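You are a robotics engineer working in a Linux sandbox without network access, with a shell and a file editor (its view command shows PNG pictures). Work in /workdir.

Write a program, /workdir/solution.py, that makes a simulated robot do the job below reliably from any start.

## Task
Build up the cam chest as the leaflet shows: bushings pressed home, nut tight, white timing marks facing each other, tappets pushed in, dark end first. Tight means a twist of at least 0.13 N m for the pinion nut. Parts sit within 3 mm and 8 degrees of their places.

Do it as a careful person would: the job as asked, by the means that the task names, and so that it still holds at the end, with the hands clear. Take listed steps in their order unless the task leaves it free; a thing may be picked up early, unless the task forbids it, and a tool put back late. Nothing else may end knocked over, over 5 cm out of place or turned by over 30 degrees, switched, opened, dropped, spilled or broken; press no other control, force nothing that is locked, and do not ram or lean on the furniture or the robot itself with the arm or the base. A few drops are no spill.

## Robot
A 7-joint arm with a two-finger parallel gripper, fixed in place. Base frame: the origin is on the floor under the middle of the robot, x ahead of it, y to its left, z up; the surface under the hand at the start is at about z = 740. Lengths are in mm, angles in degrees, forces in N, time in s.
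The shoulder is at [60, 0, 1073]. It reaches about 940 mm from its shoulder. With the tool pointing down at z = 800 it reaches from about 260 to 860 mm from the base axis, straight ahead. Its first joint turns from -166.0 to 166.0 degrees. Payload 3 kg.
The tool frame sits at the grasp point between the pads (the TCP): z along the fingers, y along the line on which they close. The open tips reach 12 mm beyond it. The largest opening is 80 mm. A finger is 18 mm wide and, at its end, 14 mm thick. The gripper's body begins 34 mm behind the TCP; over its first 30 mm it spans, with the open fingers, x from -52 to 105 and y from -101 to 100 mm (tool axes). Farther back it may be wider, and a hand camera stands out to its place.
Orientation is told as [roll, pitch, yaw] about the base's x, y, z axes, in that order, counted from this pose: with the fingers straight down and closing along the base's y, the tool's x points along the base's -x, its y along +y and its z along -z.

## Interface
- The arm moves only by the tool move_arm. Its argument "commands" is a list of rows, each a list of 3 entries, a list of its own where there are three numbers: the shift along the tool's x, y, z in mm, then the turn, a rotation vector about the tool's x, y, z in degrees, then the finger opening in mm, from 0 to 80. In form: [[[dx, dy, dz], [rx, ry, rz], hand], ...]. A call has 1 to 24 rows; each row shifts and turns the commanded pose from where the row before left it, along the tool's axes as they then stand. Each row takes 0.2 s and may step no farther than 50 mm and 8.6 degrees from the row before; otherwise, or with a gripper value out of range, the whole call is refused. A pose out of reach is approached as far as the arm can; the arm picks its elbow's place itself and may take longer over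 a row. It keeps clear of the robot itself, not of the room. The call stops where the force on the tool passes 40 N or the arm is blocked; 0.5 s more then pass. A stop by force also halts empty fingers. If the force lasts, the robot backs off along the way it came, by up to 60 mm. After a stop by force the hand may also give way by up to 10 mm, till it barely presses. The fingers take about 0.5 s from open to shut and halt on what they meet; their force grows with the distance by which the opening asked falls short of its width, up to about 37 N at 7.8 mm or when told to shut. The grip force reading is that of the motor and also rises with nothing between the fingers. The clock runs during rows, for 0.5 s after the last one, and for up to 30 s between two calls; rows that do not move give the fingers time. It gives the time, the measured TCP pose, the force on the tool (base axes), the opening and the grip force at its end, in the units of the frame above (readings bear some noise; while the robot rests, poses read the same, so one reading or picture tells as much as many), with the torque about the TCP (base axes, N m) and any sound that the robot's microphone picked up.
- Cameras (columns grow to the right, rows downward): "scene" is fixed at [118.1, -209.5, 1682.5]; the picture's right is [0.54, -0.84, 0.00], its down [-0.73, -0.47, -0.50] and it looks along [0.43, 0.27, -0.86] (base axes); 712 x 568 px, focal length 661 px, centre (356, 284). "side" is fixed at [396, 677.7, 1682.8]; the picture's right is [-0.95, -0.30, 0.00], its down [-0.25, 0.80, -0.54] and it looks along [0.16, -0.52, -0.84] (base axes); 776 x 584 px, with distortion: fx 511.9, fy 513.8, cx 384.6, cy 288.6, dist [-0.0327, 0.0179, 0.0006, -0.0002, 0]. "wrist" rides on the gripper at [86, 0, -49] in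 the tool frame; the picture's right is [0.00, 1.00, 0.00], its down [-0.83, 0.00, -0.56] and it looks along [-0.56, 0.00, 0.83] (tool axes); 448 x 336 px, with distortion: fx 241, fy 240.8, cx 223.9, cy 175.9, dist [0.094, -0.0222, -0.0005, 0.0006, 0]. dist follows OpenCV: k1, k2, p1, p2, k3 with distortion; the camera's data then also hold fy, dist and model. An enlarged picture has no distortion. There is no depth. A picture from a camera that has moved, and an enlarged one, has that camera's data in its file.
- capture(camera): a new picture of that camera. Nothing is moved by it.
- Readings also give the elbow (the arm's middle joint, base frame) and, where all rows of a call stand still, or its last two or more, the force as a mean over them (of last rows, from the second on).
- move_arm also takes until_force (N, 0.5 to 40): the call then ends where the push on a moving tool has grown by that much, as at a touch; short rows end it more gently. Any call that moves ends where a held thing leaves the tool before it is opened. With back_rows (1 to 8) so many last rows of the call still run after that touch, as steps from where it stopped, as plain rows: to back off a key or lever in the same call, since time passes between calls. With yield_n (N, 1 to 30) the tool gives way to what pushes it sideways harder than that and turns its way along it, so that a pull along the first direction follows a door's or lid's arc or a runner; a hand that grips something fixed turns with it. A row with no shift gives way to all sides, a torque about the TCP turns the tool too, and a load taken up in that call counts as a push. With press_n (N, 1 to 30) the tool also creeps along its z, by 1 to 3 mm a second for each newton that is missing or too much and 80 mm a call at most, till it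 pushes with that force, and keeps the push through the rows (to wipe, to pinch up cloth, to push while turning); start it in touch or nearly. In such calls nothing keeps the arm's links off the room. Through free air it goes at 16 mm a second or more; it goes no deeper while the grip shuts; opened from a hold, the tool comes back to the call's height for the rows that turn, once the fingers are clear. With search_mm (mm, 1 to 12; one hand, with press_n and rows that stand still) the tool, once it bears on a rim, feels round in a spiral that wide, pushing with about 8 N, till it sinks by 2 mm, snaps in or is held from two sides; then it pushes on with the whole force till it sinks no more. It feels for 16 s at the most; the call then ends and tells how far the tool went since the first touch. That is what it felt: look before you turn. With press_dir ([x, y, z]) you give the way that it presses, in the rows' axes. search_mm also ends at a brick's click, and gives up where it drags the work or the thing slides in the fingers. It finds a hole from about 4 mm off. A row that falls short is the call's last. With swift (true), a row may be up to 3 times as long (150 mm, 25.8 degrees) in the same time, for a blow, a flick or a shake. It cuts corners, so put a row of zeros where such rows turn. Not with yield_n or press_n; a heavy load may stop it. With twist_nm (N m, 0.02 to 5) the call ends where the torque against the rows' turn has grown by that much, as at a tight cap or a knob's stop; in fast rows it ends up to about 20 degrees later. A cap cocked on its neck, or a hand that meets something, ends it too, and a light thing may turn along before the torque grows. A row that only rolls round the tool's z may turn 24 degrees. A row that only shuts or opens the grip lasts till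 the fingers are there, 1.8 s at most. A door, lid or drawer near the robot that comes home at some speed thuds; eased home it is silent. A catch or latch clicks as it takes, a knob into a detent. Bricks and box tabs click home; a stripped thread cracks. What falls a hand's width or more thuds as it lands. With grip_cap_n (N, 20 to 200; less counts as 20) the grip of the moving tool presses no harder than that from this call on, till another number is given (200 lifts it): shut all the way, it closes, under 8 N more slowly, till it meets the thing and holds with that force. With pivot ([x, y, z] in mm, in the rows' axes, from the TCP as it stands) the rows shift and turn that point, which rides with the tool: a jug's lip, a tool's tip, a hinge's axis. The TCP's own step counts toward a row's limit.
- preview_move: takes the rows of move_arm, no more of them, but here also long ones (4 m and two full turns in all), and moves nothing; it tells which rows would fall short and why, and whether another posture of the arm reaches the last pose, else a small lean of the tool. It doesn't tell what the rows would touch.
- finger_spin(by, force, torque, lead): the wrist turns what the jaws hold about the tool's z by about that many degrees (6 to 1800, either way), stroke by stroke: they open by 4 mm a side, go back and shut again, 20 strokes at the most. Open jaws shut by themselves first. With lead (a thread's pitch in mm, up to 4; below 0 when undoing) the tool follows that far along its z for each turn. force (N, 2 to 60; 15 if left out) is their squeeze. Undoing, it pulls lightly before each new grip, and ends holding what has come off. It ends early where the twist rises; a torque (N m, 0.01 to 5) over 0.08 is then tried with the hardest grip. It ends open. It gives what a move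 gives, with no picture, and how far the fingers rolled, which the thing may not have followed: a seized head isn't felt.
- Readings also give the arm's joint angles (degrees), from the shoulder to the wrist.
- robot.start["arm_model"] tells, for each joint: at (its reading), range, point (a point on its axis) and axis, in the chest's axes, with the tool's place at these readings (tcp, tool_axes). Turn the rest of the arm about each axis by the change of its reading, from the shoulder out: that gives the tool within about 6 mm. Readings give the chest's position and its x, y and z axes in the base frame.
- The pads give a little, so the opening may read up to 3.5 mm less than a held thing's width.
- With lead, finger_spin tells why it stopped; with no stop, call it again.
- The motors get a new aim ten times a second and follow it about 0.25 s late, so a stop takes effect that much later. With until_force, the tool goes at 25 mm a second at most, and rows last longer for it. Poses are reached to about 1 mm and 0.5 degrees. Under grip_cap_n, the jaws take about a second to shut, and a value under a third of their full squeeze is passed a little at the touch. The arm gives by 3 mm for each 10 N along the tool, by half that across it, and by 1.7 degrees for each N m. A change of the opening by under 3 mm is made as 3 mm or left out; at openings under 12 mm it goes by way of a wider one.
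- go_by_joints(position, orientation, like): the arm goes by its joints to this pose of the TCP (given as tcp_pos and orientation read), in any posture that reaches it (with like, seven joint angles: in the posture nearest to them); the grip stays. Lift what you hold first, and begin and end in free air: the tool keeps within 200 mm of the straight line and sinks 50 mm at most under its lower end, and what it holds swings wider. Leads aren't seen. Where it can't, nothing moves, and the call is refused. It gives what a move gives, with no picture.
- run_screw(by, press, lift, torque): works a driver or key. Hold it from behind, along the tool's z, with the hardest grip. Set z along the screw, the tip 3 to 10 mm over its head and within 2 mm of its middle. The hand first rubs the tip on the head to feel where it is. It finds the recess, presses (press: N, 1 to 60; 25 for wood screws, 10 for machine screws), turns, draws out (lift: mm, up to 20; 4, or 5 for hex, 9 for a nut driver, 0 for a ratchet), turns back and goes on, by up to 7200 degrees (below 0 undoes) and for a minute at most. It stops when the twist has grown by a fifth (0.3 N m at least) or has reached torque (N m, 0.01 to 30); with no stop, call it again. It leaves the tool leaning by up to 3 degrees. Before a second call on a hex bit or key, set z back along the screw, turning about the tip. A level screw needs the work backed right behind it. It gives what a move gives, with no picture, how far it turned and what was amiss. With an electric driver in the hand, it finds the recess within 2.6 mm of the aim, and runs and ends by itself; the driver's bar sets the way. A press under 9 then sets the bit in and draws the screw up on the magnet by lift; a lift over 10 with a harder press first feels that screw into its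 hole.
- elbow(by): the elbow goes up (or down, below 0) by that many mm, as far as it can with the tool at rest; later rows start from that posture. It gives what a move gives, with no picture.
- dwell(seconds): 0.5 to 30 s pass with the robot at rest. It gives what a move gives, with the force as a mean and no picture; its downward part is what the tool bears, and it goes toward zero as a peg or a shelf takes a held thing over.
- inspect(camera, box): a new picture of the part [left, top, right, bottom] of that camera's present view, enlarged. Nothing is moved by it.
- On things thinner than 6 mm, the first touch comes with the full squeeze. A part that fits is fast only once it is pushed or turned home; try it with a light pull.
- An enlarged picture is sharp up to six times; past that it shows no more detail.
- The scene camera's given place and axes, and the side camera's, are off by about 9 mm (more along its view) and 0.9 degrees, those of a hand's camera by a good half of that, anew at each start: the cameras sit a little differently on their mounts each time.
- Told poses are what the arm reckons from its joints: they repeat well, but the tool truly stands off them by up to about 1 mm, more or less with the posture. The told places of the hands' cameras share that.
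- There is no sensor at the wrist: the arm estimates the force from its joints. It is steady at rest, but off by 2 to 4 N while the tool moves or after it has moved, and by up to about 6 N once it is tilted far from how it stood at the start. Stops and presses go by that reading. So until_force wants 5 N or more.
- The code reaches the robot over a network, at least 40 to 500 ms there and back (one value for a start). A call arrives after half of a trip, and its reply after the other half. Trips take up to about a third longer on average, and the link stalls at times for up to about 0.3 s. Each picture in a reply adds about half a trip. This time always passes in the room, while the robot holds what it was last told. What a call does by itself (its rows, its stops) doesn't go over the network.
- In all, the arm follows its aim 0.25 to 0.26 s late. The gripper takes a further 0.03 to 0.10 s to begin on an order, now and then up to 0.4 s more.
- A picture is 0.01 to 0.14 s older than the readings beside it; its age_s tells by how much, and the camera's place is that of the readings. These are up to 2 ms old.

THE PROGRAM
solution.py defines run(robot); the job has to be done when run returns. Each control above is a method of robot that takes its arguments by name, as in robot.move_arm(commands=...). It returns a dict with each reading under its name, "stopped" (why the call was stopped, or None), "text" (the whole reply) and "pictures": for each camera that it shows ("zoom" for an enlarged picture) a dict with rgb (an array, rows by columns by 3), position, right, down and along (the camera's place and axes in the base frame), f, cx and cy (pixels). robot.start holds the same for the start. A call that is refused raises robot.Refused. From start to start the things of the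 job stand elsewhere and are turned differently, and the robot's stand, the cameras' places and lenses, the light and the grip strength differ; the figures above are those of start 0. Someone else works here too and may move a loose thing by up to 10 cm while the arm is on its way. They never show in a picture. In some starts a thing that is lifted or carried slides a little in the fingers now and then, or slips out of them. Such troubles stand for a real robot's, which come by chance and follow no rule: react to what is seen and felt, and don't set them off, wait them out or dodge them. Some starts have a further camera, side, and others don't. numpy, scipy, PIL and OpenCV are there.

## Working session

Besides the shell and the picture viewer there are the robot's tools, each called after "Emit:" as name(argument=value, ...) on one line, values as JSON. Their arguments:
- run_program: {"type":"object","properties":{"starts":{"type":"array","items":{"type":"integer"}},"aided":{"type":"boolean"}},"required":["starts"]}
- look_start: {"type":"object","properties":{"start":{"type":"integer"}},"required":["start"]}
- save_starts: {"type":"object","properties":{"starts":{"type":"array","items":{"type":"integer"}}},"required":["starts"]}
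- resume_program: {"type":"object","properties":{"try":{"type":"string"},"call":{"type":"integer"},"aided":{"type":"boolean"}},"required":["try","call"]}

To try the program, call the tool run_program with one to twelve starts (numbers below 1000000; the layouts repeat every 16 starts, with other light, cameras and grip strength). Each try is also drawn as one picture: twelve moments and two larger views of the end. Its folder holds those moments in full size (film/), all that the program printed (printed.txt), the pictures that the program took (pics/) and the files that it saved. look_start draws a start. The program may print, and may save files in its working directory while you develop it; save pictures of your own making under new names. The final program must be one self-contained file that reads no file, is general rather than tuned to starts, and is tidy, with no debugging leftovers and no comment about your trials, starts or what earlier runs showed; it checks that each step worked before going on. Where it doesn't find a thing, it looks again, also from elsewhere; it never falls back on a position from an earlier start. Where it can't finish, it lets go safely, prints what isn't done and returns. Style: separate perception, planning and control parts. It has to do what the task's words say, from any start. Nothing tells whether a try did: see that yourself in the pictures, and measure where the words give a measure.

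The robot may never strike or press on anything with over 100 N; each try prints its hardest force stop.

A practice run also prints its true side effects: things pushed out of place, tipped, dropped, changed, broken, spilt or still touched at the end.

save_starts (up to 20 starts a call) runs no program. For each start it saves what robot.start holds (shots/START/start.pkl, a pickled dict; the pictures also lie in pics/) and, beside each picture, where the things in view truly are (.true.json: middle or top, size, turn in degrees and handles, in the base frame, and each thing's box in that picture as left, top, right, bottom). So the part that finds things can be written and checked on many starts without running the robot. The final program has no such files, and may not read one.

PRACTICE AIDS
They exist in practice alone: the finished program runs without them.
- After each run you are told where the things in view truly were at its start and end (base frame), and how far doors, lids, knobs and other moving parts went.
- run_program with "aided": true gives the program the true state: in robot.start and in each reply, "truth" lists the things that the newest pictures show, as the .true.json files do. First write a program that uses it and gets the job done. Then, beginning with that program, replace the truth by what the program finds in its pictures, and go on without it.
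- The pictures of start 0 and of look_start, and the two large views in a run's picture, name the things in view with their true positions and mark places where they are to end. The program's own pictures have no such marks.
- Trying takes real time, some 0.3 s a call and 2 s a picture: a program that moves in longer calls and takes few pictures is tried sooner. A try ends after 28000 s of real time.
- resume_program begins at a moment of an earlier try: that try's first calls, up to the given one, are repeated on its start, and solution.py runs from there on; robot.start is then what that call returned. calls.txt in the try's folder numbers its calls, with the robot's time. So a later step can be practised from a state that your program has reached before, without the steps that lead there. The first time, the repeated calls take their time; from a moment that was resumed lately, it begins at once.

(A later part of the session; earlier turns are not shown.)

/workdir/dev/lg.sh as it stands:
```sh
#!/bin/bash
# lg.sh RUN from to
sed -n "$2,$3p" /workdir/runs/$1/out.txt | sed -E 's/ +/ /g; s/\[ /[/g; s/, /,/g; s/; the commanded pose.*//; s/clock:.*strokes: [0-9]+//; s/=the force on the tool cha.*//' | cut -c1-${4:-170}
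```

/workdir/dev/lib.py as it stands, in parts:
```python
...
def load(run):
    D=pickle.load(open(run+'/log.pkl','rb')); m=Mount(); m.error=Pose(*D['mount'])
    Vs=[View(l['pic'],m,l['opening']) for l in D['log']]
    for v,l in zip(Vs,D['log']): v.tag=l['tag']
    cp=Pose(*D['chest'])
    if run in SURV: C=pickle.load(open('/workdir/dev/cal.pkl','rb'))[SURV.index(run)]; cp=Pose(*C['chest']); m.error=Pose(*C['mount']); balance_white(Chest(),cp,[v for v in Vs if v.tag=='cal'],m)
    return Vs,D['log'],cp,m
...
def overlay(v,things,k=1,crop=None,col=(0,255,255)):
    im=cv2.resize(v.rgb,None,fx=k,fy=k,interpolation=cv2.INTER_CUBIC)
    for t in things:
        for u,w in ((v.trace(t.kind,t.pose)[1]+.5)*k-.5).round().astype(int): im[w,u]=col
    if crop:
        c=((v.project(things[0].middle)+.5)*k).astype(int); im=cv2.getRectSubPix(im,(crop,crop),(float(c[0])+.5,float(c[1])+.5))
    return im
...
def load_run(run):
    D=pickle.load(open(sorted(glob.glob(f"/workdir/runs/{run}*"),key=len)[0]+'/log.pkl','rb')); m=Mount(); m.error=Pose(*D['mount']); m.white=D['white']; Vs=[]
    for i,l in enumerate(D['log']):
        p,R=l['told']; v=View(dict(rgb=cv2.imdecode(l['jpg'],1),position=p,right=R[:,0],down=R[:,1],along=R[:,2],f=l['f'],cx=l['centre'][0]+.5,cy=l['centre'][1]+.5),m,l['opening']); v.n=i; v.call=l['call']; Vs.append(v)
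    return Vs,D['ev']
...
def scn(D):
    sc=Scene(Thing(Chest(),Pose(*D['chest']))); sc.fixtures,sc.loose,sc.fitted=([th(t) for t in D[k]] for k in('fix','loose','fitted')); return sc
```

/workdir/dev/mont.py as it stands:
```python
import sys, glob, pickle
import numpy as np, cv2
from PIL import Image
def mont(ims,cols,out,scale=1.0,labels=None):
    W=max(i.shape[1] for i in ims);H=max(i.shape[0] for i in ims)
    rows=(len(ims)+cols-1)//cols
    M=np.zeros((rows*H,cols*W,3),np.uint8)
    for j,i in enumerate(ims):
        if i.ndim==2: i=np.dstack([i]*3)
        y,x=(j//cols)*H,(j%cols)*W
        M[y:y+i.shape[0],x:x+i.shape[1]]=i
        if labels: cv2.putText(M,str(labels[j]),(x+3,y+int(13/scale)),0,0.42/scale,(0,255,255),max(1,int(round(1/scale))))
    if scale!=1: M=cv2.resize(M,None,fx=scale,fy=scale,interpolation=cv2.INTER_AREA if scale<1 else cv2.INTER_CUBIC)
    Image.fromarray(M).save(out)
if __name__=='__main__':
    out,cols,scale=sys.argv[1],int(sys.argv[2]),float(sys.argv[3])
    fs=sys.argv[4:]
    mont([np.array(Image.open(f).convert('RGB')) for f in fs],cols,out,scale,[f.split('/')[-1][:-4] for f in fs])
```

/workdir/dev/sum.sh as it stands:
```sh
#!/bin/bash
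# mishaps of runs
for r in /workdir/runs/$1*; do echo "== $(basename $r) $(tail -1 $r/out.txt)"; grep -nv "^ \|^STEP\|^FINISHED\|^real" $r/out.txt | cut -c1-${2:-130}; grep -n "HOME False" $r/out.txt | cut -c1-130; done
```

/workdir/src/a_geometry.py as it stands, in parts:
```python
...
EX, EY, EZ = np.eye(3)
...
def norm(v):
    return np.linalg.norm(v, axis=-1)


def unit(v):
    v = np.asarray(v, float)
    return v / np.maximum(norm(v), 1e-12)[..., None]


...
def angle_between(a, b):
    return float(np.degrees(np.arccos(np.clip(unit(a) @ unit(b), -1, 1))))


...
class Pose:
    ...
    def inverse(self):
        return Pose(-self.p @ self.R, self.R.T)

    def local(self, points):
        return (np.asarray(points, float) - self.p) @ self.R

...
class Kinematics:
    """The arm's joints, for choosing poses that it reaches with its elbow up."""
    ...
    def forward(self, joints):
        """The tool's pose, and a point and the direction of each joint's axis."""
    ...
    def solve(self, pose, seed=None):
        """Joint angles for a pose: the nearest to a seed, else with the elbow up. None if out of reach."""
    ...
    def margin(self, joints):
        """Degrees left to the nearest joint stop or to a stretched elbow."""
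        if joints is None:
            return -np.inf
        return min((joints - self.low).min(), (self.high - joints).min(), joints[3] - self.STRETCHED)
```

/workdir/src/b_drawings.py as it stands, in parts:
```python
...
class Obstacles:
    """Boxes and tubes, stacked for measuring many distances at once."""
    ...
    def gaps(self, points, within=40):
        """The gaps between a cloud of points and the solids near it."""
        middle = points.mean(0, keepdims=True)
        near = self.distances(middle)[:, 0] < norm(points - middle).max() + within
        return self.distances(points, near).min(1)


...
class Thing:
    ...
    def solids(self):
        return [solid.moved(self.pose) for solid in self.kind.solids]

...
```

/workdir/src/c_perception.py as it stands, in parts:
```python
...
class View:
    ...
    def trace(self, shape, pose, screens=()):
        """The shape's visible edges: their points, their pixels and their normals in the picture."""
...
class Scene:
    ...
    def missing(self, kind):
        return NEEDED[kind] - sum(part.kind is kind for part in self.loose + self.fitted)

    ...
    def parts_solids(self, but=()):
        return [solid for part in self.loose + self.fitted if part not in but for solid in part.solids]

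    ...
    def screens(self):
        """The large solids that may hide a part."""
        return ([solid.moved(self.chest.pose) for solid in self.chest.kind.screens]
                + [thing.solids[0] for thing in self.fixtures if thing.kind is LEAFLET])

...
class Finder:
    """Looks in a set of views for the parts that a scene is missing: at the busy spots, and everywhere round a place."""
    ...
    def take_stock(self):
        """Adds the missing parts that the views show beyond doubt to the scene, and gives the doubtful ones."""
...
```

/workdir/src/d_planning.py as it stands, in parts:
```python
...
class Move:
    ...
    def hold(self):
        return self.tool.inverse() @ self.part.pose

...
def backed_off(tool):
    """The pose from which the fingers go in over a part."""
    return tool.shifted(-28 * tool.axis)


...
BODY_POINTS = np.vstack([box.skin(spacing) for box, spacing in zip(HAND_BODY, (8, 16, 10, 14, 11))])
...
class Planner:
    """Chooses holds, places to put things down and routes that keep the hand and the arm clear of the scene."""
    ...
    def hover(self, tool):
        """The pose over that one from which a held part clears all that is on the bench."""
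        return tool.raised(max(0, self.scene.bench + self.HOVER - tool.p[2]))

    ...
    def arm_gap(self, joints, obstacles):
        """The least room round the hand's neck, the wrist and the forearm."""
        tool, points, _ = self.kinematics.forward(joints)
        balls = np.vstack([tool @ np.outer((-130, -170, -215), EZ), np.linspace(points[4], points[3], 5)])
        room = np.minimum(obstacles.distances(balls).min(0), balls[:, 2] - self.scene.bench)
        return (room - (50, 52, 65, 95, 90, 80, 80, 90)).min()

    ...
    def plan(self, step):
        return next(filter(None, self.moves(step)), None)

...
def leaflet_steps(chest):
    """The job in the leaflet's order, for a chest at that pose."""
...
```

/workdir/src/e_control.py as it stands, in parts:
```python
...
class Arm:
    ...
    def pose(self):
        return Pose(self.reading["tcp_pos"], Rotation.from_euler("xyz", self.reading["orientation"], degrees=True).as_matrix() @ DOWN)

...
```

Emit:
run_program(starts=[4,7,8,10,13,14], aided=true)

```text
start 4: the program ran to its end; ended at 1083 s after 615 calls; force stops 0; side effects: none; picture: runs/014_start4/film.png
truly, at the start (base frame, mm): red cam gear middle [750.0, -370.0, 776.0], turned 60.0 degrees; yellow cam gear middle [458.0, -145.0, 776.0], turned 137.0 degrees; green cam gear middle [821.0, -248.0, 776.0], turned 127.0 degrees; blue cam gear middle [417.0, -237.0, 776.0], turned -110.0 degrees; oil pump worm middle [225.0, -363.0, 755.0], turned 107.0 degrees; pinion gear middle [95.0, -506.0, 745.0], turned 32.0 degrees; tappet middle [197.0, -556.0, 768.0], turned -132.0 degrees; brass shim middle [269.0, -602.0, 757.0], turned -135.0 degrees; tappet middle [166.0, -590.0, 768.0], turned -132.0 degrees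; brass shim middle [236.0, -635.0, 757.0], turned -135.0 degrees; tappet middle [135.0, -624.0, 768.0], turned -132.0 degrees; brass shim middle [204.0, -667.0, 757.0], turned -135.0 degrees; tappet middle [104.0, -658.0, 768.0], turned -132.0 degrees; brass shim middle [171.0, -700.0, 757.0], turned -135.0 degrees; bronze bushing middle [507.0, -78.0, 750.0], turned 24.0 degrees; bronze bushing middle [652.0, -70.0, 750.0], turned 10.0 degrees
truly, at the end (base frame, mm): red cam gear middle [460.0, -391.0, 807.0], turned -135.0 degrees; yellow cam gear middle [409.0, -412.0, 807.0], turned -134.0 degrees; green cam gear middle [370.0, -451.0, 807.0], turned -135.0 degrees; blue cam gear middle [348.0, -503.0, 807.0], turned -135.0 degrees; oil pump worm middle [433.0, -446.0, 795.0], turned -127.0 degrees; pinion gear middle [432.0, -446.0, 816.0], turned -134.0 degrees; tappet middle [444.0, -350.0, 797.0], turned -157.0 degrees; brass shim middle [460.0, -390.0, 823.0], turned -144.0 degrees; tappet middle [392.0, -371.0, 797.0], turned -158.0 degrees; brass shim middle [409.0, -412.0, 823.0], turned 85.0 degrees; tappet middle [329.0, -434.0, 797.0], turned -112.0 degrees; brass shim middle [370.0, -452.0, 823.0], turned -45.0 degrees; tappet middle [308.0, -486.0, 797.0], turned -112.0 degrees; brass shim middle [348.0, -503.0, 823.0], turned -25.0 degrees; bronze bushing middle [460.0, -390.0, 778.0], turned 88.0 degrees; bronze bushing middle [409.0, -412.0, 778.0], turned 66.0 degrees

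start 7: the program ran to its end; ended at 1101 s after 640 calls; force stops 0; side effects: none; picture: runs/014_start7/film.png
truly, at the start (base frame, mm): red cam gear middle [478.0, 112.0, 776.0], turned -174.0 degrees; yellow cam gear middle [349.0, 163.0, 776.0], turned -79.0 degrees; green cam gear middle [616.0, 241.0, 781.0], turned -39.0 degrees; blue cam gear middle [788.0, 432.0, 776.0], turned -32.0 degrees; oil pump worm middle [814.0, -140.0, 755.0], turned 110.0 degrees; pinion gear middle [721.0, -30.0, 745.0], turned -173.0 degrees; tappet middle [460.0, -41.0, 768.0], turned -123.0 degrees; brass shim middle [573.0, -146.0, 757.0], turned -94.0 degrees; tappet middle [435.0, -79.0, 768.0], turned -123.0 degrees; brass shim middle [569.0, -192.0, 757.0], turned -94.0 degrees; tappet middle [411.0, -118.0, 768.0], turned -123.0 degrees; brass shim middle [566.0, -238.0, 757.0], turned -94.0 degrees; tappet middle [386.0, -157.0, 768.0], turned -123.0 degrees; brass shim middle [562.0, -284.0, 757.0], turned -94.0 degrees; bronze bushing middle [453.0, 527.0, 750.0], turned 85.0 degrees; bronze bushing middle [531.0, 433.0, 758.0], turned -159.0 degrees
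truly, at the end (base frame, mm): red cam gear middle [602.0, 149.0, 807.0], turned -89.0 degrees; yellow cam gear middle [580.0, 98.0, 807.0], turned -90.0 degrees; green cam gear middle [580.0, 42.0, 807.0], turned -92.0 degrees; blue cam gear middle [602.0, -9.0, 807.0], turned -87.0 degrees; oil pump worm middle [621.0, 91.0, 795.0], turned 163.0 degrees; pinion gear middle [622.0, 90.0, 816.0], turned -90.0 degrees; tappet middle [561.0, -26.0, 797.0], turned -68.0 degrees; brass shim middle [602.0, 149.0, 823.0], turned -99.0 degrees; tappet middle [540.0, 26.0, 797.0], turned -68.0 degrees; brass shim middle [580.0, 98.0, 823.0], turned -50.0 degrees; tappet middle [540.0, 114.0, 797.0], turned -113.0 degrees; brass shim middle [580.0, 42.0, 823.0], turned 0.0 degrees; tappet middle [561.0, 166.0, 797.0], turned -113.0 degrees; brass shim middle [601.0, -9.0, 823.0], turned 20.0 degrees; bronze bushing middle [580.0, 42.0, 778.0], turned 95.0 degrees; bronze bushing middle [580.0, 98.0, 778.0], turned -69.0 degrees

start 8: the program ran to its end; ended at 1074 s after 601 calls; force stops 0; side effects: none; picture: runs/014_start8/film.png
truly, at the start (base frame, mm): red cam gear middle [620.0, 175.0, 781.0], turned -50.0 degrees; yellow cam gear middle [712.0, 228.0, 776.0], turned -166.0 degrees; green cam gear middle [409.0, 213.0, 776.0], turned 146.0 degrees; blue cam gear middle [367.0, 84.0, 776.0], turned 47.0 degrees; oil pump worm middle [410.0, -293.0, 755.0], turned -163.0 degrees; pinion gear middle [728.0, -273.0, 745.0], turned 54.0 degrees; tappet middle [535.0, -236.0, 768.0], turned -90.0 degrees; brass shim middle [608.0, -218.0, 757.0], turned -90.0 degrees; tappet middle [535.0, -282.0, 768.0], turned -90.0 degrees; brass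 shim middle [608.0, -264.0, 757.0], turned -90.0 degrees; tappet middle [535.0, -328.0, 768.0], turned -90.0 degrees; brass shim middle [608.0, -310.0, 757.0], turned -90.0 degrees; tappet middle [535.0, -374.0, 768.0], turned -90.0 degrees; brass shim middle [609.0, -356.0, 757.0], turned -90.0 degrees; bronze bushing middle [519.0, 437.0, 750.0], turned 84.0 degrees; bronze bushing middle [800.0, 297.0, 750.0], turned -83.0 degrees
truly, at the end (base frame, mm): red cam gear middle [602.0, 49.0, 807.0], turned -90.0 degrees; yellow cam gear middle [580.0, -2.0, 807.0], turned -90.0 degrees; green cam gear middle [580.0, -58.0, 807.0], turned -91.0 degrees; blue cam gear middle [602.0, -109.0, 807.0], turned -90.0 degrees; oil pump worm middle [621.0, -9.0, 795.0], turned -23.0 degrees; pinion gear middle [622.0, -9.0, 816.0], turned -86.0 degrees; tappet middle [561.0, 66.0, 797.0], turned -112.0 degrees; brass shim middle [602.0, 49.0, 823.0], turned -79.0 degrees; tappet middle [540.0, 14.0, 797.0], turned -112.0 degrees; brass shim middle [581.0, -2.0, 823.0], turned 130.0 degrees; tappet middle [540.0, -74.0, 797.0], turned -67.0 degrees; brass shim middle [580.0, -57.0, 823.0], turned -1.0 degrees; tappet middle [561.0, -126.0, 797.0], turned -67.0 degrees; brass shim middle [601.0, -109.0, 823.0], turned 20.0 degrees; bronze bushing middle [580.0, -2.0, 778.0], turned 154.0 degrees; bronze bushing middle [601.0, -109.0, 778.0], turned 99.0 degrees

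start 10: the program ran to its end; ended at 6730 s after 1871 calls; force stops 0; side effects: cc cam3 on the floor; picture: runs/014_start10/film.png
truly, at the start (base frame, mm): red cam gear middle [476.0, 79.0, 776.0], turned 164.0 degrees; yellow cam gear middle [693.0, 139.0, 763.0], turned 121.0 degrees; green cam gear middle [350.0, 120.0, 776.0], turned 98.0 degrees; blue cam gear middle [594.0, 440.0, 776.0], turned 40.0 degrees; oil pump worm middle [398.0, -353.0, 755.0], turned 123.0 degrees; pinion gear middle [787.0, -313.0, 745.0], turned 80.0 degrees; tappet middle [452.0, -129.0, 768.0], turned -78.0 degrees; brass shim middle [595.0, -233.0, 757.0], turned -103.0 degrees; tappet middle [462.0, -174.0, 768.0], turned -78.0 degrees; brass shim middle [585.0, -278.0, 757.0], turned -103.0 degrees; tappet middle [472.0, -219.0, 768.0], turned -78.0 degrees; brass shim middle [575.0, -323.0, 757.0], turned -103.0 degrees; tappet middle [481.0, -264.0, 768.0], turned -78.0 degrees; brass shim middle [565.0, -368.0, 757.0], turned -103.0 degrees; bronze bushing middle [697.0, 241.0, 750.0], turned 126.0 degrees; bronze bushing middle [465.0, 272.0, 750.0], turned 19.0 degrees
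truly, at the end (base frame, mm): red cam gear middle [602.0, 49.0, 807.0], turned -86.0 degrees; yellow cam gear middle [580.0, -2.0, 807.0], turned -91.0 degrees; green cam gear middle [125.0, 319.0, 31.0], turned 52.0 degrees; blue cam gear middle [594.0, 440.0, 776.0], turned 40.0 degrees; oil pump worm middle [622.0, -9.0, 795.0], turned -153.0 degrees; pinion gear middle [622.0, -9.0, 816.0], turned -90.0 degrees; tappet middle [452.0, -129.0, 768.0], turned -78.0 degrees; brass shim middle [595.0, -233.0, 757.0], turned -103.0 degrees; tappet middle [462.0, -174.0, 768.0], turned -78.0 degrees; brass shim middle [585.0, -278.0, 757.0], turned -103.0 degrees; tappet middle [472.0, -219.0, 768.0], turned -78.0 degrees; brass shim middle [575.0, -323.0, 757.0], turned -103.0 degrees; tappet middle [481.0, -264.0, 768.0], turned -78.0 degrees; brass shim middle [565.0, -368.0, 757.0], turned -103.0 degrees; bronze bushing middle [580.0, -2.0, 778.0], turned 6.0 degrees; bronze bushing middle [601.0, 49.0, 778.0], turned 150.0 degrees

start 13: the program ran to its end; ended at 425 s after 257 calls; force stops 0; side effects: none; picture: runs/014_start13/film.png
truly, at the start (base frame, mm): red cam gear middle [440.0, 86.0, 776.0], turned -97.0 degrees; yellow cam gear middle [772.0, 245.0, 776.0], turned -155.0 degrees; green cam gear middle [419.0, 417.0, 776.0], turned 147.0 degrees; blue cam gear middle [480.0, -66.0, 763.0], turned 138.0 degrees; oil pump worm middle [390.0, -325.0, 755.0], turned -4.0 degrees; pinion gear middle [712.0, -123.0, 745.0], turned -86.0 degrees; tappet middle [543.0, -240.0, 768.0], turned -90.0 degrees; brass shim middle [616.0, -236.0, 757.0], turned -90.0 degrees; tappet middle [543.0, -286.0, 768.0], turned -90.0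 degrees; brass shim middle [616.0, -282.0, 757.0], turned -90.0 degrees; tappet middle [543.0, -332.0, 768.0], turned -90.0 degrees; brass shim middle [616.0, -328.0, 757.0], turned -90.0 degrees; tappet middle [543.0, -378.0, 768.0], turned -90.0 degrees; brass shim middle [616.0, -374.0, 757.0], turned -90.0 degrees; bronze bushing middle [416.0, 171.0, 750.0], turned 165.0 degrees; bronze bushing middle [599.0, 445.0, 750.0], turned -4.0 degrees
truly, at the end (base frame, mm): red cam gear middle [440.0, 86.0, 776.0], turned -97.0 degrees; yellow cam gear middle [772.0, 245.0, 776.0], turned -155.0 degrees; green cam gear middle [419.0, 417.0, 776.0], turned 147.0 degrees; blue cam gear middle [480.0, -66.0, 763.0], turned 138.0 degrees; oil pump worm middle [390.0, -325.0, 755.0], turned -4.0 degrees; pinion gear middle [712.0, -123.0, 745.0], turned -86.0 degrees; tappet middle [543.0, -240.0, 768.0], turned -90.0 degrees; brass shim middle [616.0, -236.0, 757.0], turned -90.0 degrees; tappet middle [543.0, -286.0, 768.0], turned -90.0 degrees; brass shim middle [616.0, -282.0, 757.0], turned -90.0 degrees; tappet middle [543.0, -332.0, 768.0], turned -90.0 degrees; brass shim middle [616.0, -328.0, 757.0], turned -90.0 degrees; tappet middle [543.0, -378.0, 768.0], turned -90.0 degrees; brass shim middle [616.0, -374.0, 757.0], turned -90.0 degrees; bronze bushing middle [601.0, 49.0, 778.0], turned -135.0 degrees; bronze bushing middle [580.0, -58.0, 778.0], turned -74.0 degrees

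start 14: the program ran to its end; ended at 489 s after 360 calls; force stops 0; side effects: none; picture: runs/014_start14/film.png
truly, at the start (base frame, mm): red cam gear middle [695.0, 256.0, 763.0], turned -27.0 degrees; yellow cam gear middle [433.0, 383.0, 776.0], turned 139.0 degrees; green cam gear middle [459.0, 79.0, 776.0], turned -171.0 degrees; blue cam gear middle [466.0, -52.0, 763.0], turned 163.0 degrees; oil pump worm middle [724.0, 114.0, 755.0], turned 81.0 degrees; pinion gear middle [833.0, -219.0, 745.0], turned 125.0 degrees; tappet middle [488.0, -176.0, 768.0], turned -73.0 degrees; brass shim middle [611.0, -119.0, 757.0], turned -88.0 degrees; tappet middle [501.0, -220.0, 768.0], turned -73.0 degrees; brass shim middle [613.0, -165.0, 757.0], turned -88.0 degrees; tappet middle [515.0, -264.0, 768.0], turned -73.0 degrees; brass shim middle [614.0, -211.0, 757.0], turned -88.0 degrees; tappet middle [528.0, -308.0, 768.0], turned -73.0 degrees; brass shim middle [616.0, -257.0, 757.0], turned -88.0 degrees; bronze bushing middle [583.0, 524.0, 750.0], turned -116.0 degrees; bronze bushing middle [445.0, 147.0, 750.0], turned -64.0 degrees
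truly, at the end (base frame, mm): red cam gear middle [695.0, 256.0, 763.0], turned -27.0 degrees; yellow cam gear middle [433.0, 383.0, 776.0], turned 139.0 degrees; green cam gear middle [459.0, 79.0, 776.0], turned -171.0 degrees; blue cam gear middle [466.0, -52.0, 763.0], turned 163.0 degrees; oil pump worm middle [621.0, 91.0, 795.0], turned -132.0 degrees; pinion gear middle [622.0, 90.0, 816.0], turned -90.0 degrees; tappet middle [488.0, -176.0, 768.0], turned -73.0 degrees; brass shim middle [611.0, -119.0, 757.0], turned -88.0 degrees; tappet middle [501.0, -220.0, 768.0], turned -73.0 degrees; brass shim middle [613.0, -165.0, 757.0], turned -88.0 degrees; tappet middle [515.0, -264.0, 768.0], turned -73.0 degrees; brass shim middle [614.0, -211.0, 757.0], turned -88.0 degrees; tappet middle [528.0, -308.0, 768.0], turned -73.0 degrees; brass shim middle [616.0, -257.0, 757.0], turned -88.0 degrees; bronze bushing middle [580.0, 42.0, 778.0], turned 148.0 degrees; bronze bushing middle [601.0, 149.0, 778.0], turned 106.0 degrees
```

```bash
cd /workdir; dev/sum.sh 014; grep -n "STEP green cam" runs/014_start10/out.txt
```

```text
== 014_start10 real 11922 cpu 7265 clock 6730
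230:yellow cam gear: the robot refused a move: it found no way there; nothing moved
234:While backing out, the robot refused a move: it found no way there; nothing moved
311:green cam gear: the arm was stopped: the held thing left the tool; the commanded pose is now the measured one
430:green cam gear: the green cam gear isn't where it was
475:green cam gear: the green cam gear isn't where it was
518:green cam gear: the green cam gear isn't where it was
645:green cam gear: the green cam gear isn't where it was
686:green cam gear: the green cam gear isn't where it was
725:green cam gear: the green cam gear isn't where it was
885:green cam gear: the green cam gear isn't where it was
1016:green cam gear: the green cam gear isn't where it was
1165:Stopped, as the green cam gear has been tried too often. Not done: green cam gear, blue cam gear, red shim, yellow shim, gree
== 014_start13 real 579 cpu 124 clock 425
103:blue bushing: there is no clear way to the next pose
115:blue bushing: there is no clear way to the next pose
125:blue bushing: there is no clear way to the next pose
135:blue bushing: there is no clear way to the next pose
145:blue bushing: there is no clear way to the next pose
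155:blue bushing: there is no clear way to the next pose
165:blue bushing: there is no clear way to the next pose
175:blue bushing: there is no clear way to the next pose
185:blue bushing: there is no clear way to the next pose
194:Stopped, as the blue bushing has been tried too often. Not done: blue bushing, worm, pinion, nut, yellow cam gear, red cam gea
== 014_start14 real 701 cpu 135 clock 489
222:nut: there is no clear way to the next pose
233:nut: there is no clear way to the next pose
242:nut: there is no clear way to the next pose
251:nut: there is no clear way to the next pose
260:nut: there is no clear way to the next pose
269:nut: there is no clear way to the next pose
278:nut: there is no clear way to the next pose
289:nut: there is no clear way to the next pose
298:nut: there is no clear way to the next pose
306:Stopped, as the nut has been tried too often. Not done: nut, yellow cam gear, red cam gear, green cam gear, blue cam gear, red
== 014_start4 real 1334 cpu 133 clock 1083
90:green bushing: the bushing sits badly in the fingers
219:pinion: the pinion isn't where it was
600:The cam chest is built up.
== 014_start7 real 1321 cpu 129 clock 1101
113:blue bushing: the arm was stopped: stopped in row 6: the held thing left the tool; the commanded pose is now the measured one
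183:worm: the arm was stopped: stopped in row 4: the held thing left the tool; the commanded pose is now the measured one
374:blue cam gear: the arm was stopped: stopped in row 4: the held thing left the tool; the commanded pose is now the measured one
625:The cam chest is built up.
== 014_start8 real 1324 cpu 125 clock 1074
584:The cam chest is built up.
298:STEP green cam gear cpu 100
```

```bash
cd /workdir; dev/lg.sh 014_start10 216 246 190; echo; dev/lg.sh 014_start10 298 432 190 | grep -v "look_round\|sweep_bench\|travel"
```

```text
 HOME True nut [117] [-0. 0. -0.61] [0. 0. 43.9] 0.80
STEP yellow cam gear cpu 92
 plan yell(113,168,24 t59 0.46) 0s ('yellow cam gear','picktilt 35','lean -40','bite 7.0','final')
 #270 545s pick/travel [725. 164.5 939.6] e [0.3 0.3 -0.1] F [0.3,-1.6,0.6] op 26.2 0.1 
 #271 547s pick/set_opening [725. 164.2 939.6] e [0.2 -0.1 -0.1] F [0.3,-1.6,0.7] op 23.4 0.0 
 refit yellow cam gear [118] d [-0.17 0.44 -0.14] [0.3 0.4 0. ] sup 0.60
 #273 549s pick [724.5 164. 805. ] e [-0.2 -0.2 0. ] F [0.9,-0.5,2.0] op 23.4 0.0 
 refit yellow cam gear [119] d [-0.58 0.4 -0.17] [0.9 0.6 0.2] sup 0.54
 refit yellow cam gear [118,119] d [-0.14 0.11 -0.15] [0.4 0.5 0.1] sup 0.59
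 #275 552s pick/feel [7] [717.2 149.9 782. ] e [-0.1 0.1 0.1] F [1.0,-1.0,0.9] op 23.4 0.2 
 #276 553s pick/set_opening [717.2 150. 781.9] e [-0.1 0.2 -0. ] F [1.7,-1.0,0.8] op 15.7 30.1 
 #277 555s pick [717.4 149.6 804.1] e [0.1 -0.3 0.2] F [0.2,-0.8,-1.9] op 15.7 30.0 
 #278 556s pick/rise [717. 150.5 940.3] e [-0.3 0.7 0.6] F [-0.7,-0.5,-2.4] op 15.7 30.2 
 inhand yellow cam gear 120 at [-0.4 -0. 6.8] d [-0.2 -0. 1.7] [-0.1 -0.1 0.5] sup 0.46 | free [0.5 -0. 1.2] [-0.1 -0.6 0.6] 0.51 14
yellow cam gear: the robot refused a move: it found no way there; nothing moved
 #280 558s back_out [717.4 150.4 940. ] e [0.2 0.4 0.1] F [-0.6,-0.5,-2.2] op 15.7 30.3 
 #281 560s back_out [717.6 149.9 963.6] e [0.3 -0.2 -0.3] F [0.7,-1.5,-2.4] op 15.7 30.1 
 #282 560s back_out/rise [717.5 149.9 963.5] e [0.1 -0.1 -0.3] F [0.8,-1.5,-2.3] op 15.7 30.0 
While backing out,the robot refused a move: it found no way there; nothing moved
 #283 562s back_out [717.5 149.9 963.5] e [0.1 -0.1 -0.2] F [0.9,-1.6,-2.3] op 15.7 30.1 
 #284 563s back_out [717.1 150.3 987.5] e [-0.3 0.3 -0.2] F [0.1,-0.8,-2.2] op 15.7 29.9 
 #285 564s back_out/rise [717.2 150.3 987.4] e [-0.1 0.2 -0.2] F [0.1,-0.8,-2.1] op 15.7 30.7 
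 #286 571s back_out/put_down/carry/travel [390.6 -364.6 939.9] e [-0.5 -0.5 0.2] F [3.4,-0.1,-2.2] op 15.7 30.1 
 inhand yellow cam gear 121 at [-0.2 -0. 6.9] d [0.2 -0. 0.1] [-0.1 0.5 0. ] sup 0.54 | free [0.7 -0. -0.3] [-0.1 0.3 0.1] 0.56 14
 #288 573s back_out/put_down [391.1 -363.8 832.3] e [0.1 0.3 -0.1] F [2.8,-0.1,-0.7] op 15.7 30.1 
 #289 578s back_out/put_down/feel [7] [391.3 -365.2 807.8] e [0.3 -1.1 -0.6] F [3.0,0.3,-0.6] op 15.7 30.6 
 #290 580s back_out/put_down/release/set_opening [391.3 -365. 808.1] e [0.2 -0.6 -0.1] F [3.1,0.3,2.0] op 23.7 0.2 
 #291 581s back_out/put_down/release [390.8 -380. 826.4] e [-0.2 0.1 -0. ] F [2.1,-0.2,0.7] op 23.7 0.1 
 #292 583s back_out/put_down/rise [391.4 -379.5 939.5] e [0.5 0.6 -0.2] F [2.0,0.3,1.5] op 23.7 0.1 
 #293 584s search/ever_wider/look_round/set_opening [391.5 -379.6 939.7] e [0.5 0.4 0. ] F [2.0,0.2,1.8] op 79.4 0.0 
 #294 586s search/ever_wider/look_round/travel [403. -413.3 933.8] e [-0.4 0.4 0.1] F [-0.3,0.0,1.4] op 79.4 0.0 

STEP green cam gear cpu 100
 plan gree(-229,149,36 t0 0.65) 1s ('green cam gear','picktilt 20','lean 20','bite 7.0','final')
 refit green cam gear [137] d [-0.34 -0.26 -0. ] [0. -0. 0.1] sup 0.63
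 #345 672s pick [362. 121.7 834. ] e [0.1 0.4 0.3] F [0.7,-0.7,1.9] op 23.7 0.0 
 refit green cam gear [138] d [-0.26 -0.04 -0. ] [0. -0. 0.1] sup 0.60
 refit green cam gear [137,138] d [-0.31 -0.16 -0. ] [0. -0. 0.1] sup 0.60
 #347 675s pick/feel [7] [352.5 121. 807.9] e [0.5 0.5 0.5] F [2.2,-0.1,1.3] op 23.7 0.1 
 #348 676s pick/set_opening [352.5 121. 807.9] e [0.3 0.4 0.4] F [2.2,-0.1,1.4] op 15.7 29.5 
 #349 678s pick [352. 120.5 829.7] e [-0.2 -0.2 0.1] F [1.2,0.0,-1.7] op 15.7 30.6 
 #350 679s pick/rise [351.9 120.3 940.1] e [-0.3 -0.4 0.4] F [2.3,-0.7,-1.5] op 15.7 30.0 
 inhand green cam gear 139 at [0.1 -0. 6. ] d [-0.2 -0. 0.4] [0.1 0.1 -0. ] sup 0.62 | free [-0.5 -0. 0.6] [0.1 0.2 -0.1] 0.62 14
green cam gear: the arm was stopped: the held thing left the tool
 #353 683s back_out [401.3 103. 935.8] e [-0.7 0.3 0.8] F [1.7,-1.5,1.2] op 0.0 23.0 heard=thud 
 #354 684s back_out/set_opening [401.3 103. 935.8] e [-0.5 0.2 0.6] F [1.7,-1.5,1.2] op 6.1 0.1 
 #355 686s back_out [401.5 102.9 960.2] e [-0.2 0.1 0.9] F [1.1,-0.4,1.0] op 6.1 0.0 
 #356 686s back_out/rise [401.5 102.9 960. ] e [-0.1 0.1 0.4] F [1.0,-0.4,1.1] op 6.1 0.0 
 stock [140] 3 r0 4s | doubt
 stock [140] 3 r80 57s | doubt
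 stock [143] 12 r0 33s | doubt
 stock [155] 3 r80 56s | doubt
 stock [158] 3 r80 63s | doubt gree(28,2,84 t85 0.37) gree(-12,-10,104 t133 0.33) gree(14,-209,30 t138 0.28)
 stock [161] 3 r0 5s | doubt
 stock [164] 3 r0 6s | doubt
 stock [167] 3 r80 66s | doubt gree(53,7,93 t60 0.37) gree(-44,52,104 t138 0.22) gree(14,25,130 t134 0.21) gree(-15,50,134 t132 0.20)
 stock [170] 3 r0 6s | doubt gree(-38,-140,30 t133 0.24)
 stock [173] 3 r0 6s | doubt
 stock [176] 56 r0 44s | doubt gree(120,-488,22 t136 0.22)
 stock [232] 3 r0 13s | doubt
 stock [143] 12 r160 235s | doubt gree(-30,-32,68 t29 0.30) gree(7,0,65 t67 0.27)
 stock [235] 3 r0 5s | doubt gree(-90,-133,44 t87 0.30) gree(-89,-115,40 t88 0.30) gree(-67,-130,43 t133 0.23) gree(-74,-169,31 t135 0.20)
 stock [238] 3 r60 45s | doubt gree(22,105,108 t134 0.35) gree(28,115,94 t84 0.26)
 stock [241] 3 r0 6s | doubt
 stock [244] 3 r60 47s | doubt
 stock [247] 3 r60 47s | doubt
 stock [250] 3 r60 48s | doubt
 stock [253] 3 r60 47s | doubt
 stock [256] 3 r60 49s | doubt gree(-56,-144,48 t135 0.24) gree(-56,-141,37 t139 0.23) gree(-59,-135,36 t137 0.21)
 stock [259] 3 r0 8s | doubt
 stock [262] 3 r60 52s | doubt
 stock [265] 3 r60 46s | doubt
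 stock [268] 3 r60 50s | doubt
 stock [271] 3 r60 15s gree(0,-365,27 t52 0.42) | doubt
 plan gree(0,-365,27 t52 0.42) 0s ('green cam gear','picktilt 32','lean 20','bite 7.0','final')
 #576 1598s pick/set_opening [579. -433.1 939.8] e [0.3 0. -0. ] F [2.3,0.3,1.0] op 23.0 0.0 
 refit green cam gear [274] d [-0.8 0.1 -0.02] [1.8 81.3 -65.5] sup 0.08
green cam gear: the green cam gear isn't where it was
 #578 1600s back_out [578.9 -433.1 939.8] e [0.1 0. -0. ] F [2.3,0.4,1.0] op 23.0 0.2 
 #579 1601s back_out/set_opening [579. -433.1 939.8] e [0.2 0. -0. ] F [2.3,0.3,0.9] op 29.1 0.1 
```

```bash
cd /workdir; dev/lg.sh 014_start13 98 115 190; echo; dev/lg.sh 014_start14 217 233 190; echo; dev/lg.sh 014_start4 62 104 190 | grep -v "#"
```

```text
 #163 208s press_bushing/feel [30] [580.1 -58.4 800.3] e [0.4 0.1 16.6] F [-2.4,1.9,2.1] op 12.0 0.0 heard=snap stopped in row 23
 #164 209s rise [579.8 -58.8 940. ] e [0.1 -0.4 -0.1] F [-1.1,1.2,-1.4] op 12.0 0.0 
 HOME True bushing [92] [-0.08 -0.07 -1.02] [0.2 -0.2 0.1] 0.71
STEP blue bushing cpu 76
 plan bush(210,152,9 t0 0.61) 5s ('bushing','picktilt 4','lean 5','bite 9.0',('stage',array([-190.,310.,0.]),0))
blue bushing: there is no clear way to the next pose
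 #166 215s back_out [579.9 -58.9 940.1] e [0.2 -0.4 0. ] F [-1.0,2.0,-0.9] op 12.0 0.0 
 #167 216s back_out/set_opening [579.9 -58.9 940.1] e [0.1 -0.3 0. ] F [-0.9,2.0,-0.8] op 17.8 0.0 
 #168 218s back_out [579.6 -58.7 963.5] e [-0.2 -0. -0.6] F [-1.8,0.9,-1.9] op 17.8 0.1 
 #169 219s back_out/rise [579.6 -58.7 963.4] e [-0.1 -0. -0.5] F [-1.8,0.8,-1.8] op 17.8 0.0 
 #170 220s search/ever_wider/look_round/set_opening [579.6 -58.7 963.4] e [-0.1 -0. -0.4] F [-1.9,0.9,-1.8] op 79.6 0.0 
 #171 222s search/ever_wider/look_round/travel [736.6 113.1 908. ] e [-0. 0.3 -0.1] F [0.3,1.1,-0.8] op 79.6 0.2 
 #173 225s search/ever_wider/look_round/travel [781.3 175.9 908.2] e [-0.2 0.3 0.1] F [0.9,2.1,-1.9] op 79.6 0.0 
 #175 231s search/ever_wider/look_round/travel [552.9 81.5 1070.5] e [-0.6 0.5 0.4] F [2.0,1.6,-0.9] op 79.6 0.1 
 #176 234s search/ever_wider/look_round/travel [792.1 120.6 888.2] e [0.3 0.4 -0.3] F [0.7,0.7,-1.9] op 79.6 0.1 
 stock [93] 3 r0 0s bush(210,152,9 t0 0.65) | doubt
 plan bush(210,152,9 t0 0.65) 5s ('bushing','picktilt 4','lean 5','bite 9.0',('stage',array([-190.,310.,0.]),0))
blue bushing: there is no clear way to the next pose

 #273 358s release [621.9 91.1 847.8] e [-0.4 -0.1 -1.3] F [-1.2,-0.8,-1.3] op 38.2 0.0 
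 #274 359s rise [621.9 90.8 940. ] e [-0.3 -0.4 -0.3] F [-1.1,-1.3,-2.3] op 38.2 0.0 
 HOME True pinion [117] [0.34 -0.01 0.67] [0. 0.2 0.1] 0.67
STEP nut cpu 107
 plan nut(264,-239,5 t0 0.63) 3s ('nut','picktilt 5','lean 5','bite 3.7',('stage',array([-190.,430.,0.]),0))
nut: there is no clear way to the next pose
 #276 364s back_out [622.2 91. 939.8] e [0.1 -0.1 -0.4] F [-1.2,-1.8,-2.0] op 38.2 0.1 
 #277 364s back_out/set_opening [622.2 91. 939.8] e [0.1 -0.1 -0.3] F [-1.0,-1.7,-1.9] op 44.3 0.1 
 #278 366s back_out [622.3 91.4 963.7] e [0.2 0.3 -0.3] F [0.2,-1.6,-2.0] op 44.3 0.1 
 #279 366s back_out/rise [622.2 91.3 964.1] e [0. 0.2 0.1] F [0.3,-1.5,-2.3] op 44.3 0.1 
 #280 367s search/ever_wider/look_round/set_opening [622.2 91.3 964.1] e [0. 0.1 0.1] F [0.4,-1.6,-2.1] op 79.9 0.0 
 #281 371s search/ever_wider/look_round/travel [794.2 -185.6 903.9] e [0.4 -0.5 -0.2] F [-0.9,0.4,-0.9] op 79.9 0.1 
 #283 374s search/ever_wider/look_round/travel [846.4 -170.1 884.9] e [-0. 0. 0.4] F [-0.7,0.4,1.2] op 79.9 0.0 
 #285 376s search/ever_wider/look_round/travel [809. -208.6 904.1] e [-0.2 0.2 -0. ] F [-0.2,0.7,-0.5] op 79.9 0.0 
 stock [118] 3 r0 0s nut(264,-239,5 t0 0.62) | doubt
 plan nut(264,-239,5 t0 0.62) 3s ('nut','picktilt 4','lean 5','bite 3.7',('stage',array([-190.,430.,0.]),0))
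nut: there is no clear way to the next pose

 inhand bushing 84 at [0.6 0. 7.8] d [-0. 0. 0.] [-0. 0. 0.] sup 0.74 | free [-0.4 0. 0.2] [-0. -0.1 0. ] 0.75 14
 inhand bushing 85 at [0.6 0. 7.8] d [-0. -0. -0.1] [0. -0.3 0. ] sup 0.76 | free [-0.7 -0. 0.4] [0. -0.7 0. ] 0.78 14
 HOME True bushing [86] [-0.02 -0.04 -0.83] [0.1 -0. -0. ] 0.91
STEP green bushing cpu 89
 plan bush(-16,379,17 t0 0.61) 1s ('bushing','picktilt 0','lean 0','bite 4.0','final')
 refit bushing [87] d [0.25 -0.14 -0.02] [0. 0. -0.] sup 0.76
 refit bushing [88] d [-0.57 -0.18 0.04] [-0. 0. -0.] sup 0.68
 refit bushing [87,88] d [0.05 -0.37 0.37] [-0. 0. 0.] sup 0.65
 inhand bushing 89 at [-0.1 -0. 6.8] d [-0.1 -0. -0.3] [0. 0.2 -0. ] sup 0.59 | free [-0.9 -0. 0.3] [0. 0. 0.] 0.60 14
green bushing: the bushing sits badly in the fingers
 inhand bushing 90 at [-0.1 -0. 6.8] d [-0. 0. 0.] [-0. 0.3 0. ] sup 0.63 | free [-0.6 0. 0.4] [-0. 0.1 0. ] 0.64 14
```

```bash
cd /workdir; grep "stock" runs/014_start10/out.txt | grep -v "s | doubt" | tail -9 | cut -c1-110; grep -A22 "held thing" runs/014_start7/out.txt | grep "plan\|stock\|back_out  " | sed -E 's/ +/ /g' | cut -c1-130; grep -B16 "^[a-z].*held thing" runs/014_start7/out.txt | grep plan | cut -c1-100; cd dev; cat > t35.py <<'E'
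# replay Finder on logged stock events: t35.py RUN firstview..
from lib import *
cv2.setNumThreads(1)
Vs,E=load_run(sys.argv[1]); ids=[int(x) for x in sys.argv[2:]]; ims=[]
for e in E:
    if e['ev']=='stock' and e['views'] and (e['views'][0] in ids or not ids and len(e['views'])<20):
        sc=scn(e['scene']); cp=sc.chest.pose; n=len(sc.loose); V=[Vs[i] for i in e['views']]; t=time.time()
        D=Finder(sc,V,*e.get('args',())).take_stock(); scr=sc.screens()+sc.parts_solids(but=sc.loose[n:])
        f=lambda p:'%s(%d,%d,%d t%d %.2f %s)'%(p.kind.name[:4],*cp.local(p.middle),angle_between(p.pose.axis,EZ),p.support,[m for v in V if (m:=len(v.trace(p.kind,p.pose,scr)[0]))])
        print(e['views'][0],len(V),e.get('args',(0,0))[1],'%ds'%(time.time()-t),*map(f,sc.loose[n:]),'|',*[f(p) for p in D if sc.missing(p.kind)][:2],flush=True)
        ims+=[overlay(v,(sc.loose[n:]+D)[:1]) for v in V[:3]]
if ims and ids: mont(ims[:9],3,'/tmp/v.png',.9)
E
OMP_NUM_THREADS=1 timeout 500 python3 t35.py 014_start10 271 158
```

```text
    #1822 6481s search/take_stock/look_round/travel  [ 516.8 -219.8  955.2] e [ 0.4 -0.   0. ] F [1.6, 1.2, 2.
    #1824 6484s search/take_stock/look_round/travel  [ 439.9 -209.7  955.5] e [ 0.1 -0.2  0.3] F [1.6, -0.6, 1
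    #1826 6489s search/take_stock/look_round/travel  [ 475.8 -122.9  955.3] e [-0.4 -0.7  0.1] F [2.0, 0.0, 1.
    #1834 6550s search/take_stock/look_round/travel  [ 558.4 -231.9  969.5] e [ 0.1 -0.   0.2] F [0.7, 0.1, 2.
    #1836 6553s search/take_stock/look_round/travel  [ 481.3 -222.7  969.5] e [-0.3 -0.4  0.2] F [1.4, 0.3, 2.
    #1838 6557s search/take_stock/look_round/travel  [ 517.4 -134.8  969.3] e [ 0.2 -0.2  0. ] F [2.7, 1.0, 2.
    #1846 6617s search/take_stock/look_round/travel  [ 635.9   32.5 1006. ] e [-0.1 -0.2  0.3] F [2.1, 0.8, 2.
    #1848 6623s search/take_stock/look_round/travel  [ 568.5  119.1 1005.7] e [-0.3  0.2  0. ] F [1.0, 0.5, 2.
    #1850 6626s search/take_stock/look_round/travel  [ 559.3   41.5 1005.3] e [-0.  -0.7 -0.4] F [0.5, 1.3, 2.
 #175 217s back_out [713.6 547.5 940.2] e [0. 0. 0.] F [-0.2, 1.2, 0.2] op 0.0 33.5 
 #177 220s back_out [713.4 547.6 964.3] e [-0.2 0.1 0.1] F [1.0, 0.5, -1.0] op 6.1 0.0 
 stock [95] 3 r0 2s bush(109,456,12 t75 0.49) | doubt
 plan bush(109,456,12 t75 0.49) 2s ('bushing', 'picktilt 25', 'lean 50', 'bite 9.0', ('stage', array([-190., 430., 0.]), 0))
 #241 322s back_out [ 814. -140. 791.7] e [ 0.2 -0.1 0.1] F [2.0, -2.1, -0.2] op 0.0 33.1 
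 #243 324s back_out [ 813.3 -139.6 815.2] e [-0.6 0.3 -0.4] F [1.1, -1.3, 0.4] op 6.1 0.1 
 stock [113] 3 r0 0s worm(236,-208,15 t0 0.68) | doubt
 plan worm(236,-208,15 t0 0.68) 0s ('worm', 'picktilt 0', 'lean 0', 'bite 6.0', 'final')
 #413 754s back_out [785.5 430.8 939.8] e [0.1 0. 0.3] F [1.1, -0.4, 0.2] op 0.0 29.9 
 #415 757s back_out [785.5 430.7 962.9] e [ 0.1 -0.1 -0.7] F [1.3, 0.0, -0.4] op 6.1 0.1 
 stock [161] 3 r0 8s | doubt blue(145,399,29 t131 0.25) blue(147,399,33 t134 0.24) blue(132,411,30 t133 0.24) blue(118,403,29 t137
 #424 782s search/take_stock/look_round/travel [680.7 437.8 928.1] e [-0. -0.3 0. ] F [0.3, 0.2, 0.0] op 79.9 0.1 
 #426 787s search/take_stock/look_round/travel [727.4 470.2 908.4] e [ 0.4 -0.5 -0.1] F [1.1, -1.2, 0.5] op 79.9 0.0 
 #428 794s search/take_stock/look_round/travel [675.5 492.5 928.3] e [-0.3 0. 0.2] F [1.2, -0.2, 1.3] op 79.9 0.0 
 stock [164] 3 r0 2s blue(149,390,24 t59 0.60) | doubt
 plan blue(149,390,24 t59 0.60) 0s ('blue cam gear', 'picktilt 35', 'lean -30', 'bite 7.0', 'final')
  plan bush(133,479,11 t0 0.48) 4s ('bushing', 'picktilt 25', 'lean 25', 'bite 9.0', ('stage', array
  plan worm(233,-209,15 t0 0.61) 0s ('worm', 'picktilt 0', 'lean 0', 'bite 6.0', 'final')
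  plan blue(207,361,36 t0 0.66) 0s ('blue cam gear', 'picktilt 20', 'lean 20', 'bite 7.0', 'final')
158 3 80 67s | gree(28,2,84 t85 0.37 [48, 65, 30]) gree(-12,-10,104 t133 0.33 [33, 37])
271 3 60 17s gree(0,-365,27 t52 0.42 [2, 66]) |
```

```bash
cd /workdir/dev; cat > t36.py <<'E'
from lib import *
K=Kinematics(pickle.load(open('/workdir/shots/1/start.pkl','rb')))
for run,i in (('014_start13',3),('014_start14',6),('014_start10',7)):
    Vs,E=load_run(run); e=[e for e in E if e['ev']=='plan' and len(e['scene']['fitted'])==i][0]; sc=scn(e['scene']); P=Planner(K,sc); st=leaflet_steps(sc.chest.pose)[i]; mv=P.plan(st); ob=Obstacles(sc.solids())
    for n,T in (('tool',mv.tool),('back',backed_off(mv.tool)),('hover',P.hover(backed_off(mv.tool))),('hov0',P.hover(mv.tool)),('goal',P.hover(mv.target@mv.hold.inverse()))):
        q=K.solve(T); print(run,n,T.p,q.round(),'m %.0f'%K.margin(q),'arm %.0f'%P.arm_gap(q,ob),'hand',ob.gaps(T@BODY_POINTS).min(initial=99).round())
    a,b=K.solve(P.hover(mv.tool)),q; ps=np.array([K.forward(j)[0].p for j in np.linspace(a,b,20)]); d=unit(ps[-1]-ps[0]); print(' dev',norm(np.cross(ps-ps[0],d)).max(),'sink',min(ps[0,2],ps[-1,2])-ps[:,2].min())
print(K.low,K.high)
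E
OMP_NUM_THREADS=1 timeout 500 python3 t36.py | sed -E 's/ +/ /g'
```

```text
014_start13 tool [790.58 121.98 758.67] [ 11. 61. -1. 70. -4. 52. -58.] m 32 arm 18 hand 11.0
014_start13 back [791.36 124.3 786.56] [ 11. 58. -1. 71. -4. 54. -58.] m 33 arm 27 hand 9.0
014_start13 hover [791.36 124.3 940.08] [ 11. 45. -1. 71. -4. 67. -59.] m 33 arm 84 hand 2.0
014_start13 hov0 [790.58 121.98 940.08] [ 11. 44. -1. 71. -4. 67. -59.] m 33 arm 84 hand 0.0
014_start13 goal [390.2 279.84 940.08] [ 41. -5. -0. 145. -2. 45. -17.] m 29 arm 235 hand 99.0
 dev 64.35882666276166 sink 0.0
014_start14 tool [ 845.94 -168.33 754.45] [ -11. 75. -1. 46. -2. 55. -155.] m 8 arm 19 hand 20.0
014_start14 back [ 843.95 -166.92 782.35] [ -11. 70. -1. 51. -2. 55. -155.] m 13 arm 25 hand 8.0
014_start14 hover [ 843.95 -166.92 940.31] [ -11. 55. -0. 53. -2. 67. -156.] m 15 arm 68 hand 0.0
014_start14 hov0 [ 845.94 -168.33 940.31] [ -11. 56. -0. 52. -2. 68. -156.] m 14 arm 68 hand 0.0
014_start14 goal [390.09 500.68 940.31] [ 59. 18. -2. 115. -6. 47. -88.] m 59 arm 237 hand 99.0
 dev 155.06968336717185 sink 0.0
014_start10 tool [717.36 149.77 782.15] [ 22. 62. -4. 63. -20. 82. 36.] m 25 arm 70 hand 28.0
014_start10 back [724.68 164.25 804.97] [ 23. 63. -4. 58. -19. 86. 35.] m 20 arm 80 hand 52.0
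014_start10 hover [724.68 164.25 939.71] [ 23. 52. -3. 58. -21. 97. 32.] m 20 arm 141 hand 99.0
014_start10 hov0 [717.36 149.77 939.71] [ 22. 49. -4. 64. -21. 94. 32.] m 26 arm 144 hand 99.0
014_start10 goal [581.72 -4.11 939.71] [ -16. 19. 5. 115. 32. 74. -141.] m 59 arm 167 hand 99.0
 dev 18.850720240746465 sink 14.516669590296601
[-164. -99. -164. 6. -164. -33. -209.] [164. 99. 164. 174. 164. 179. 119.]
```

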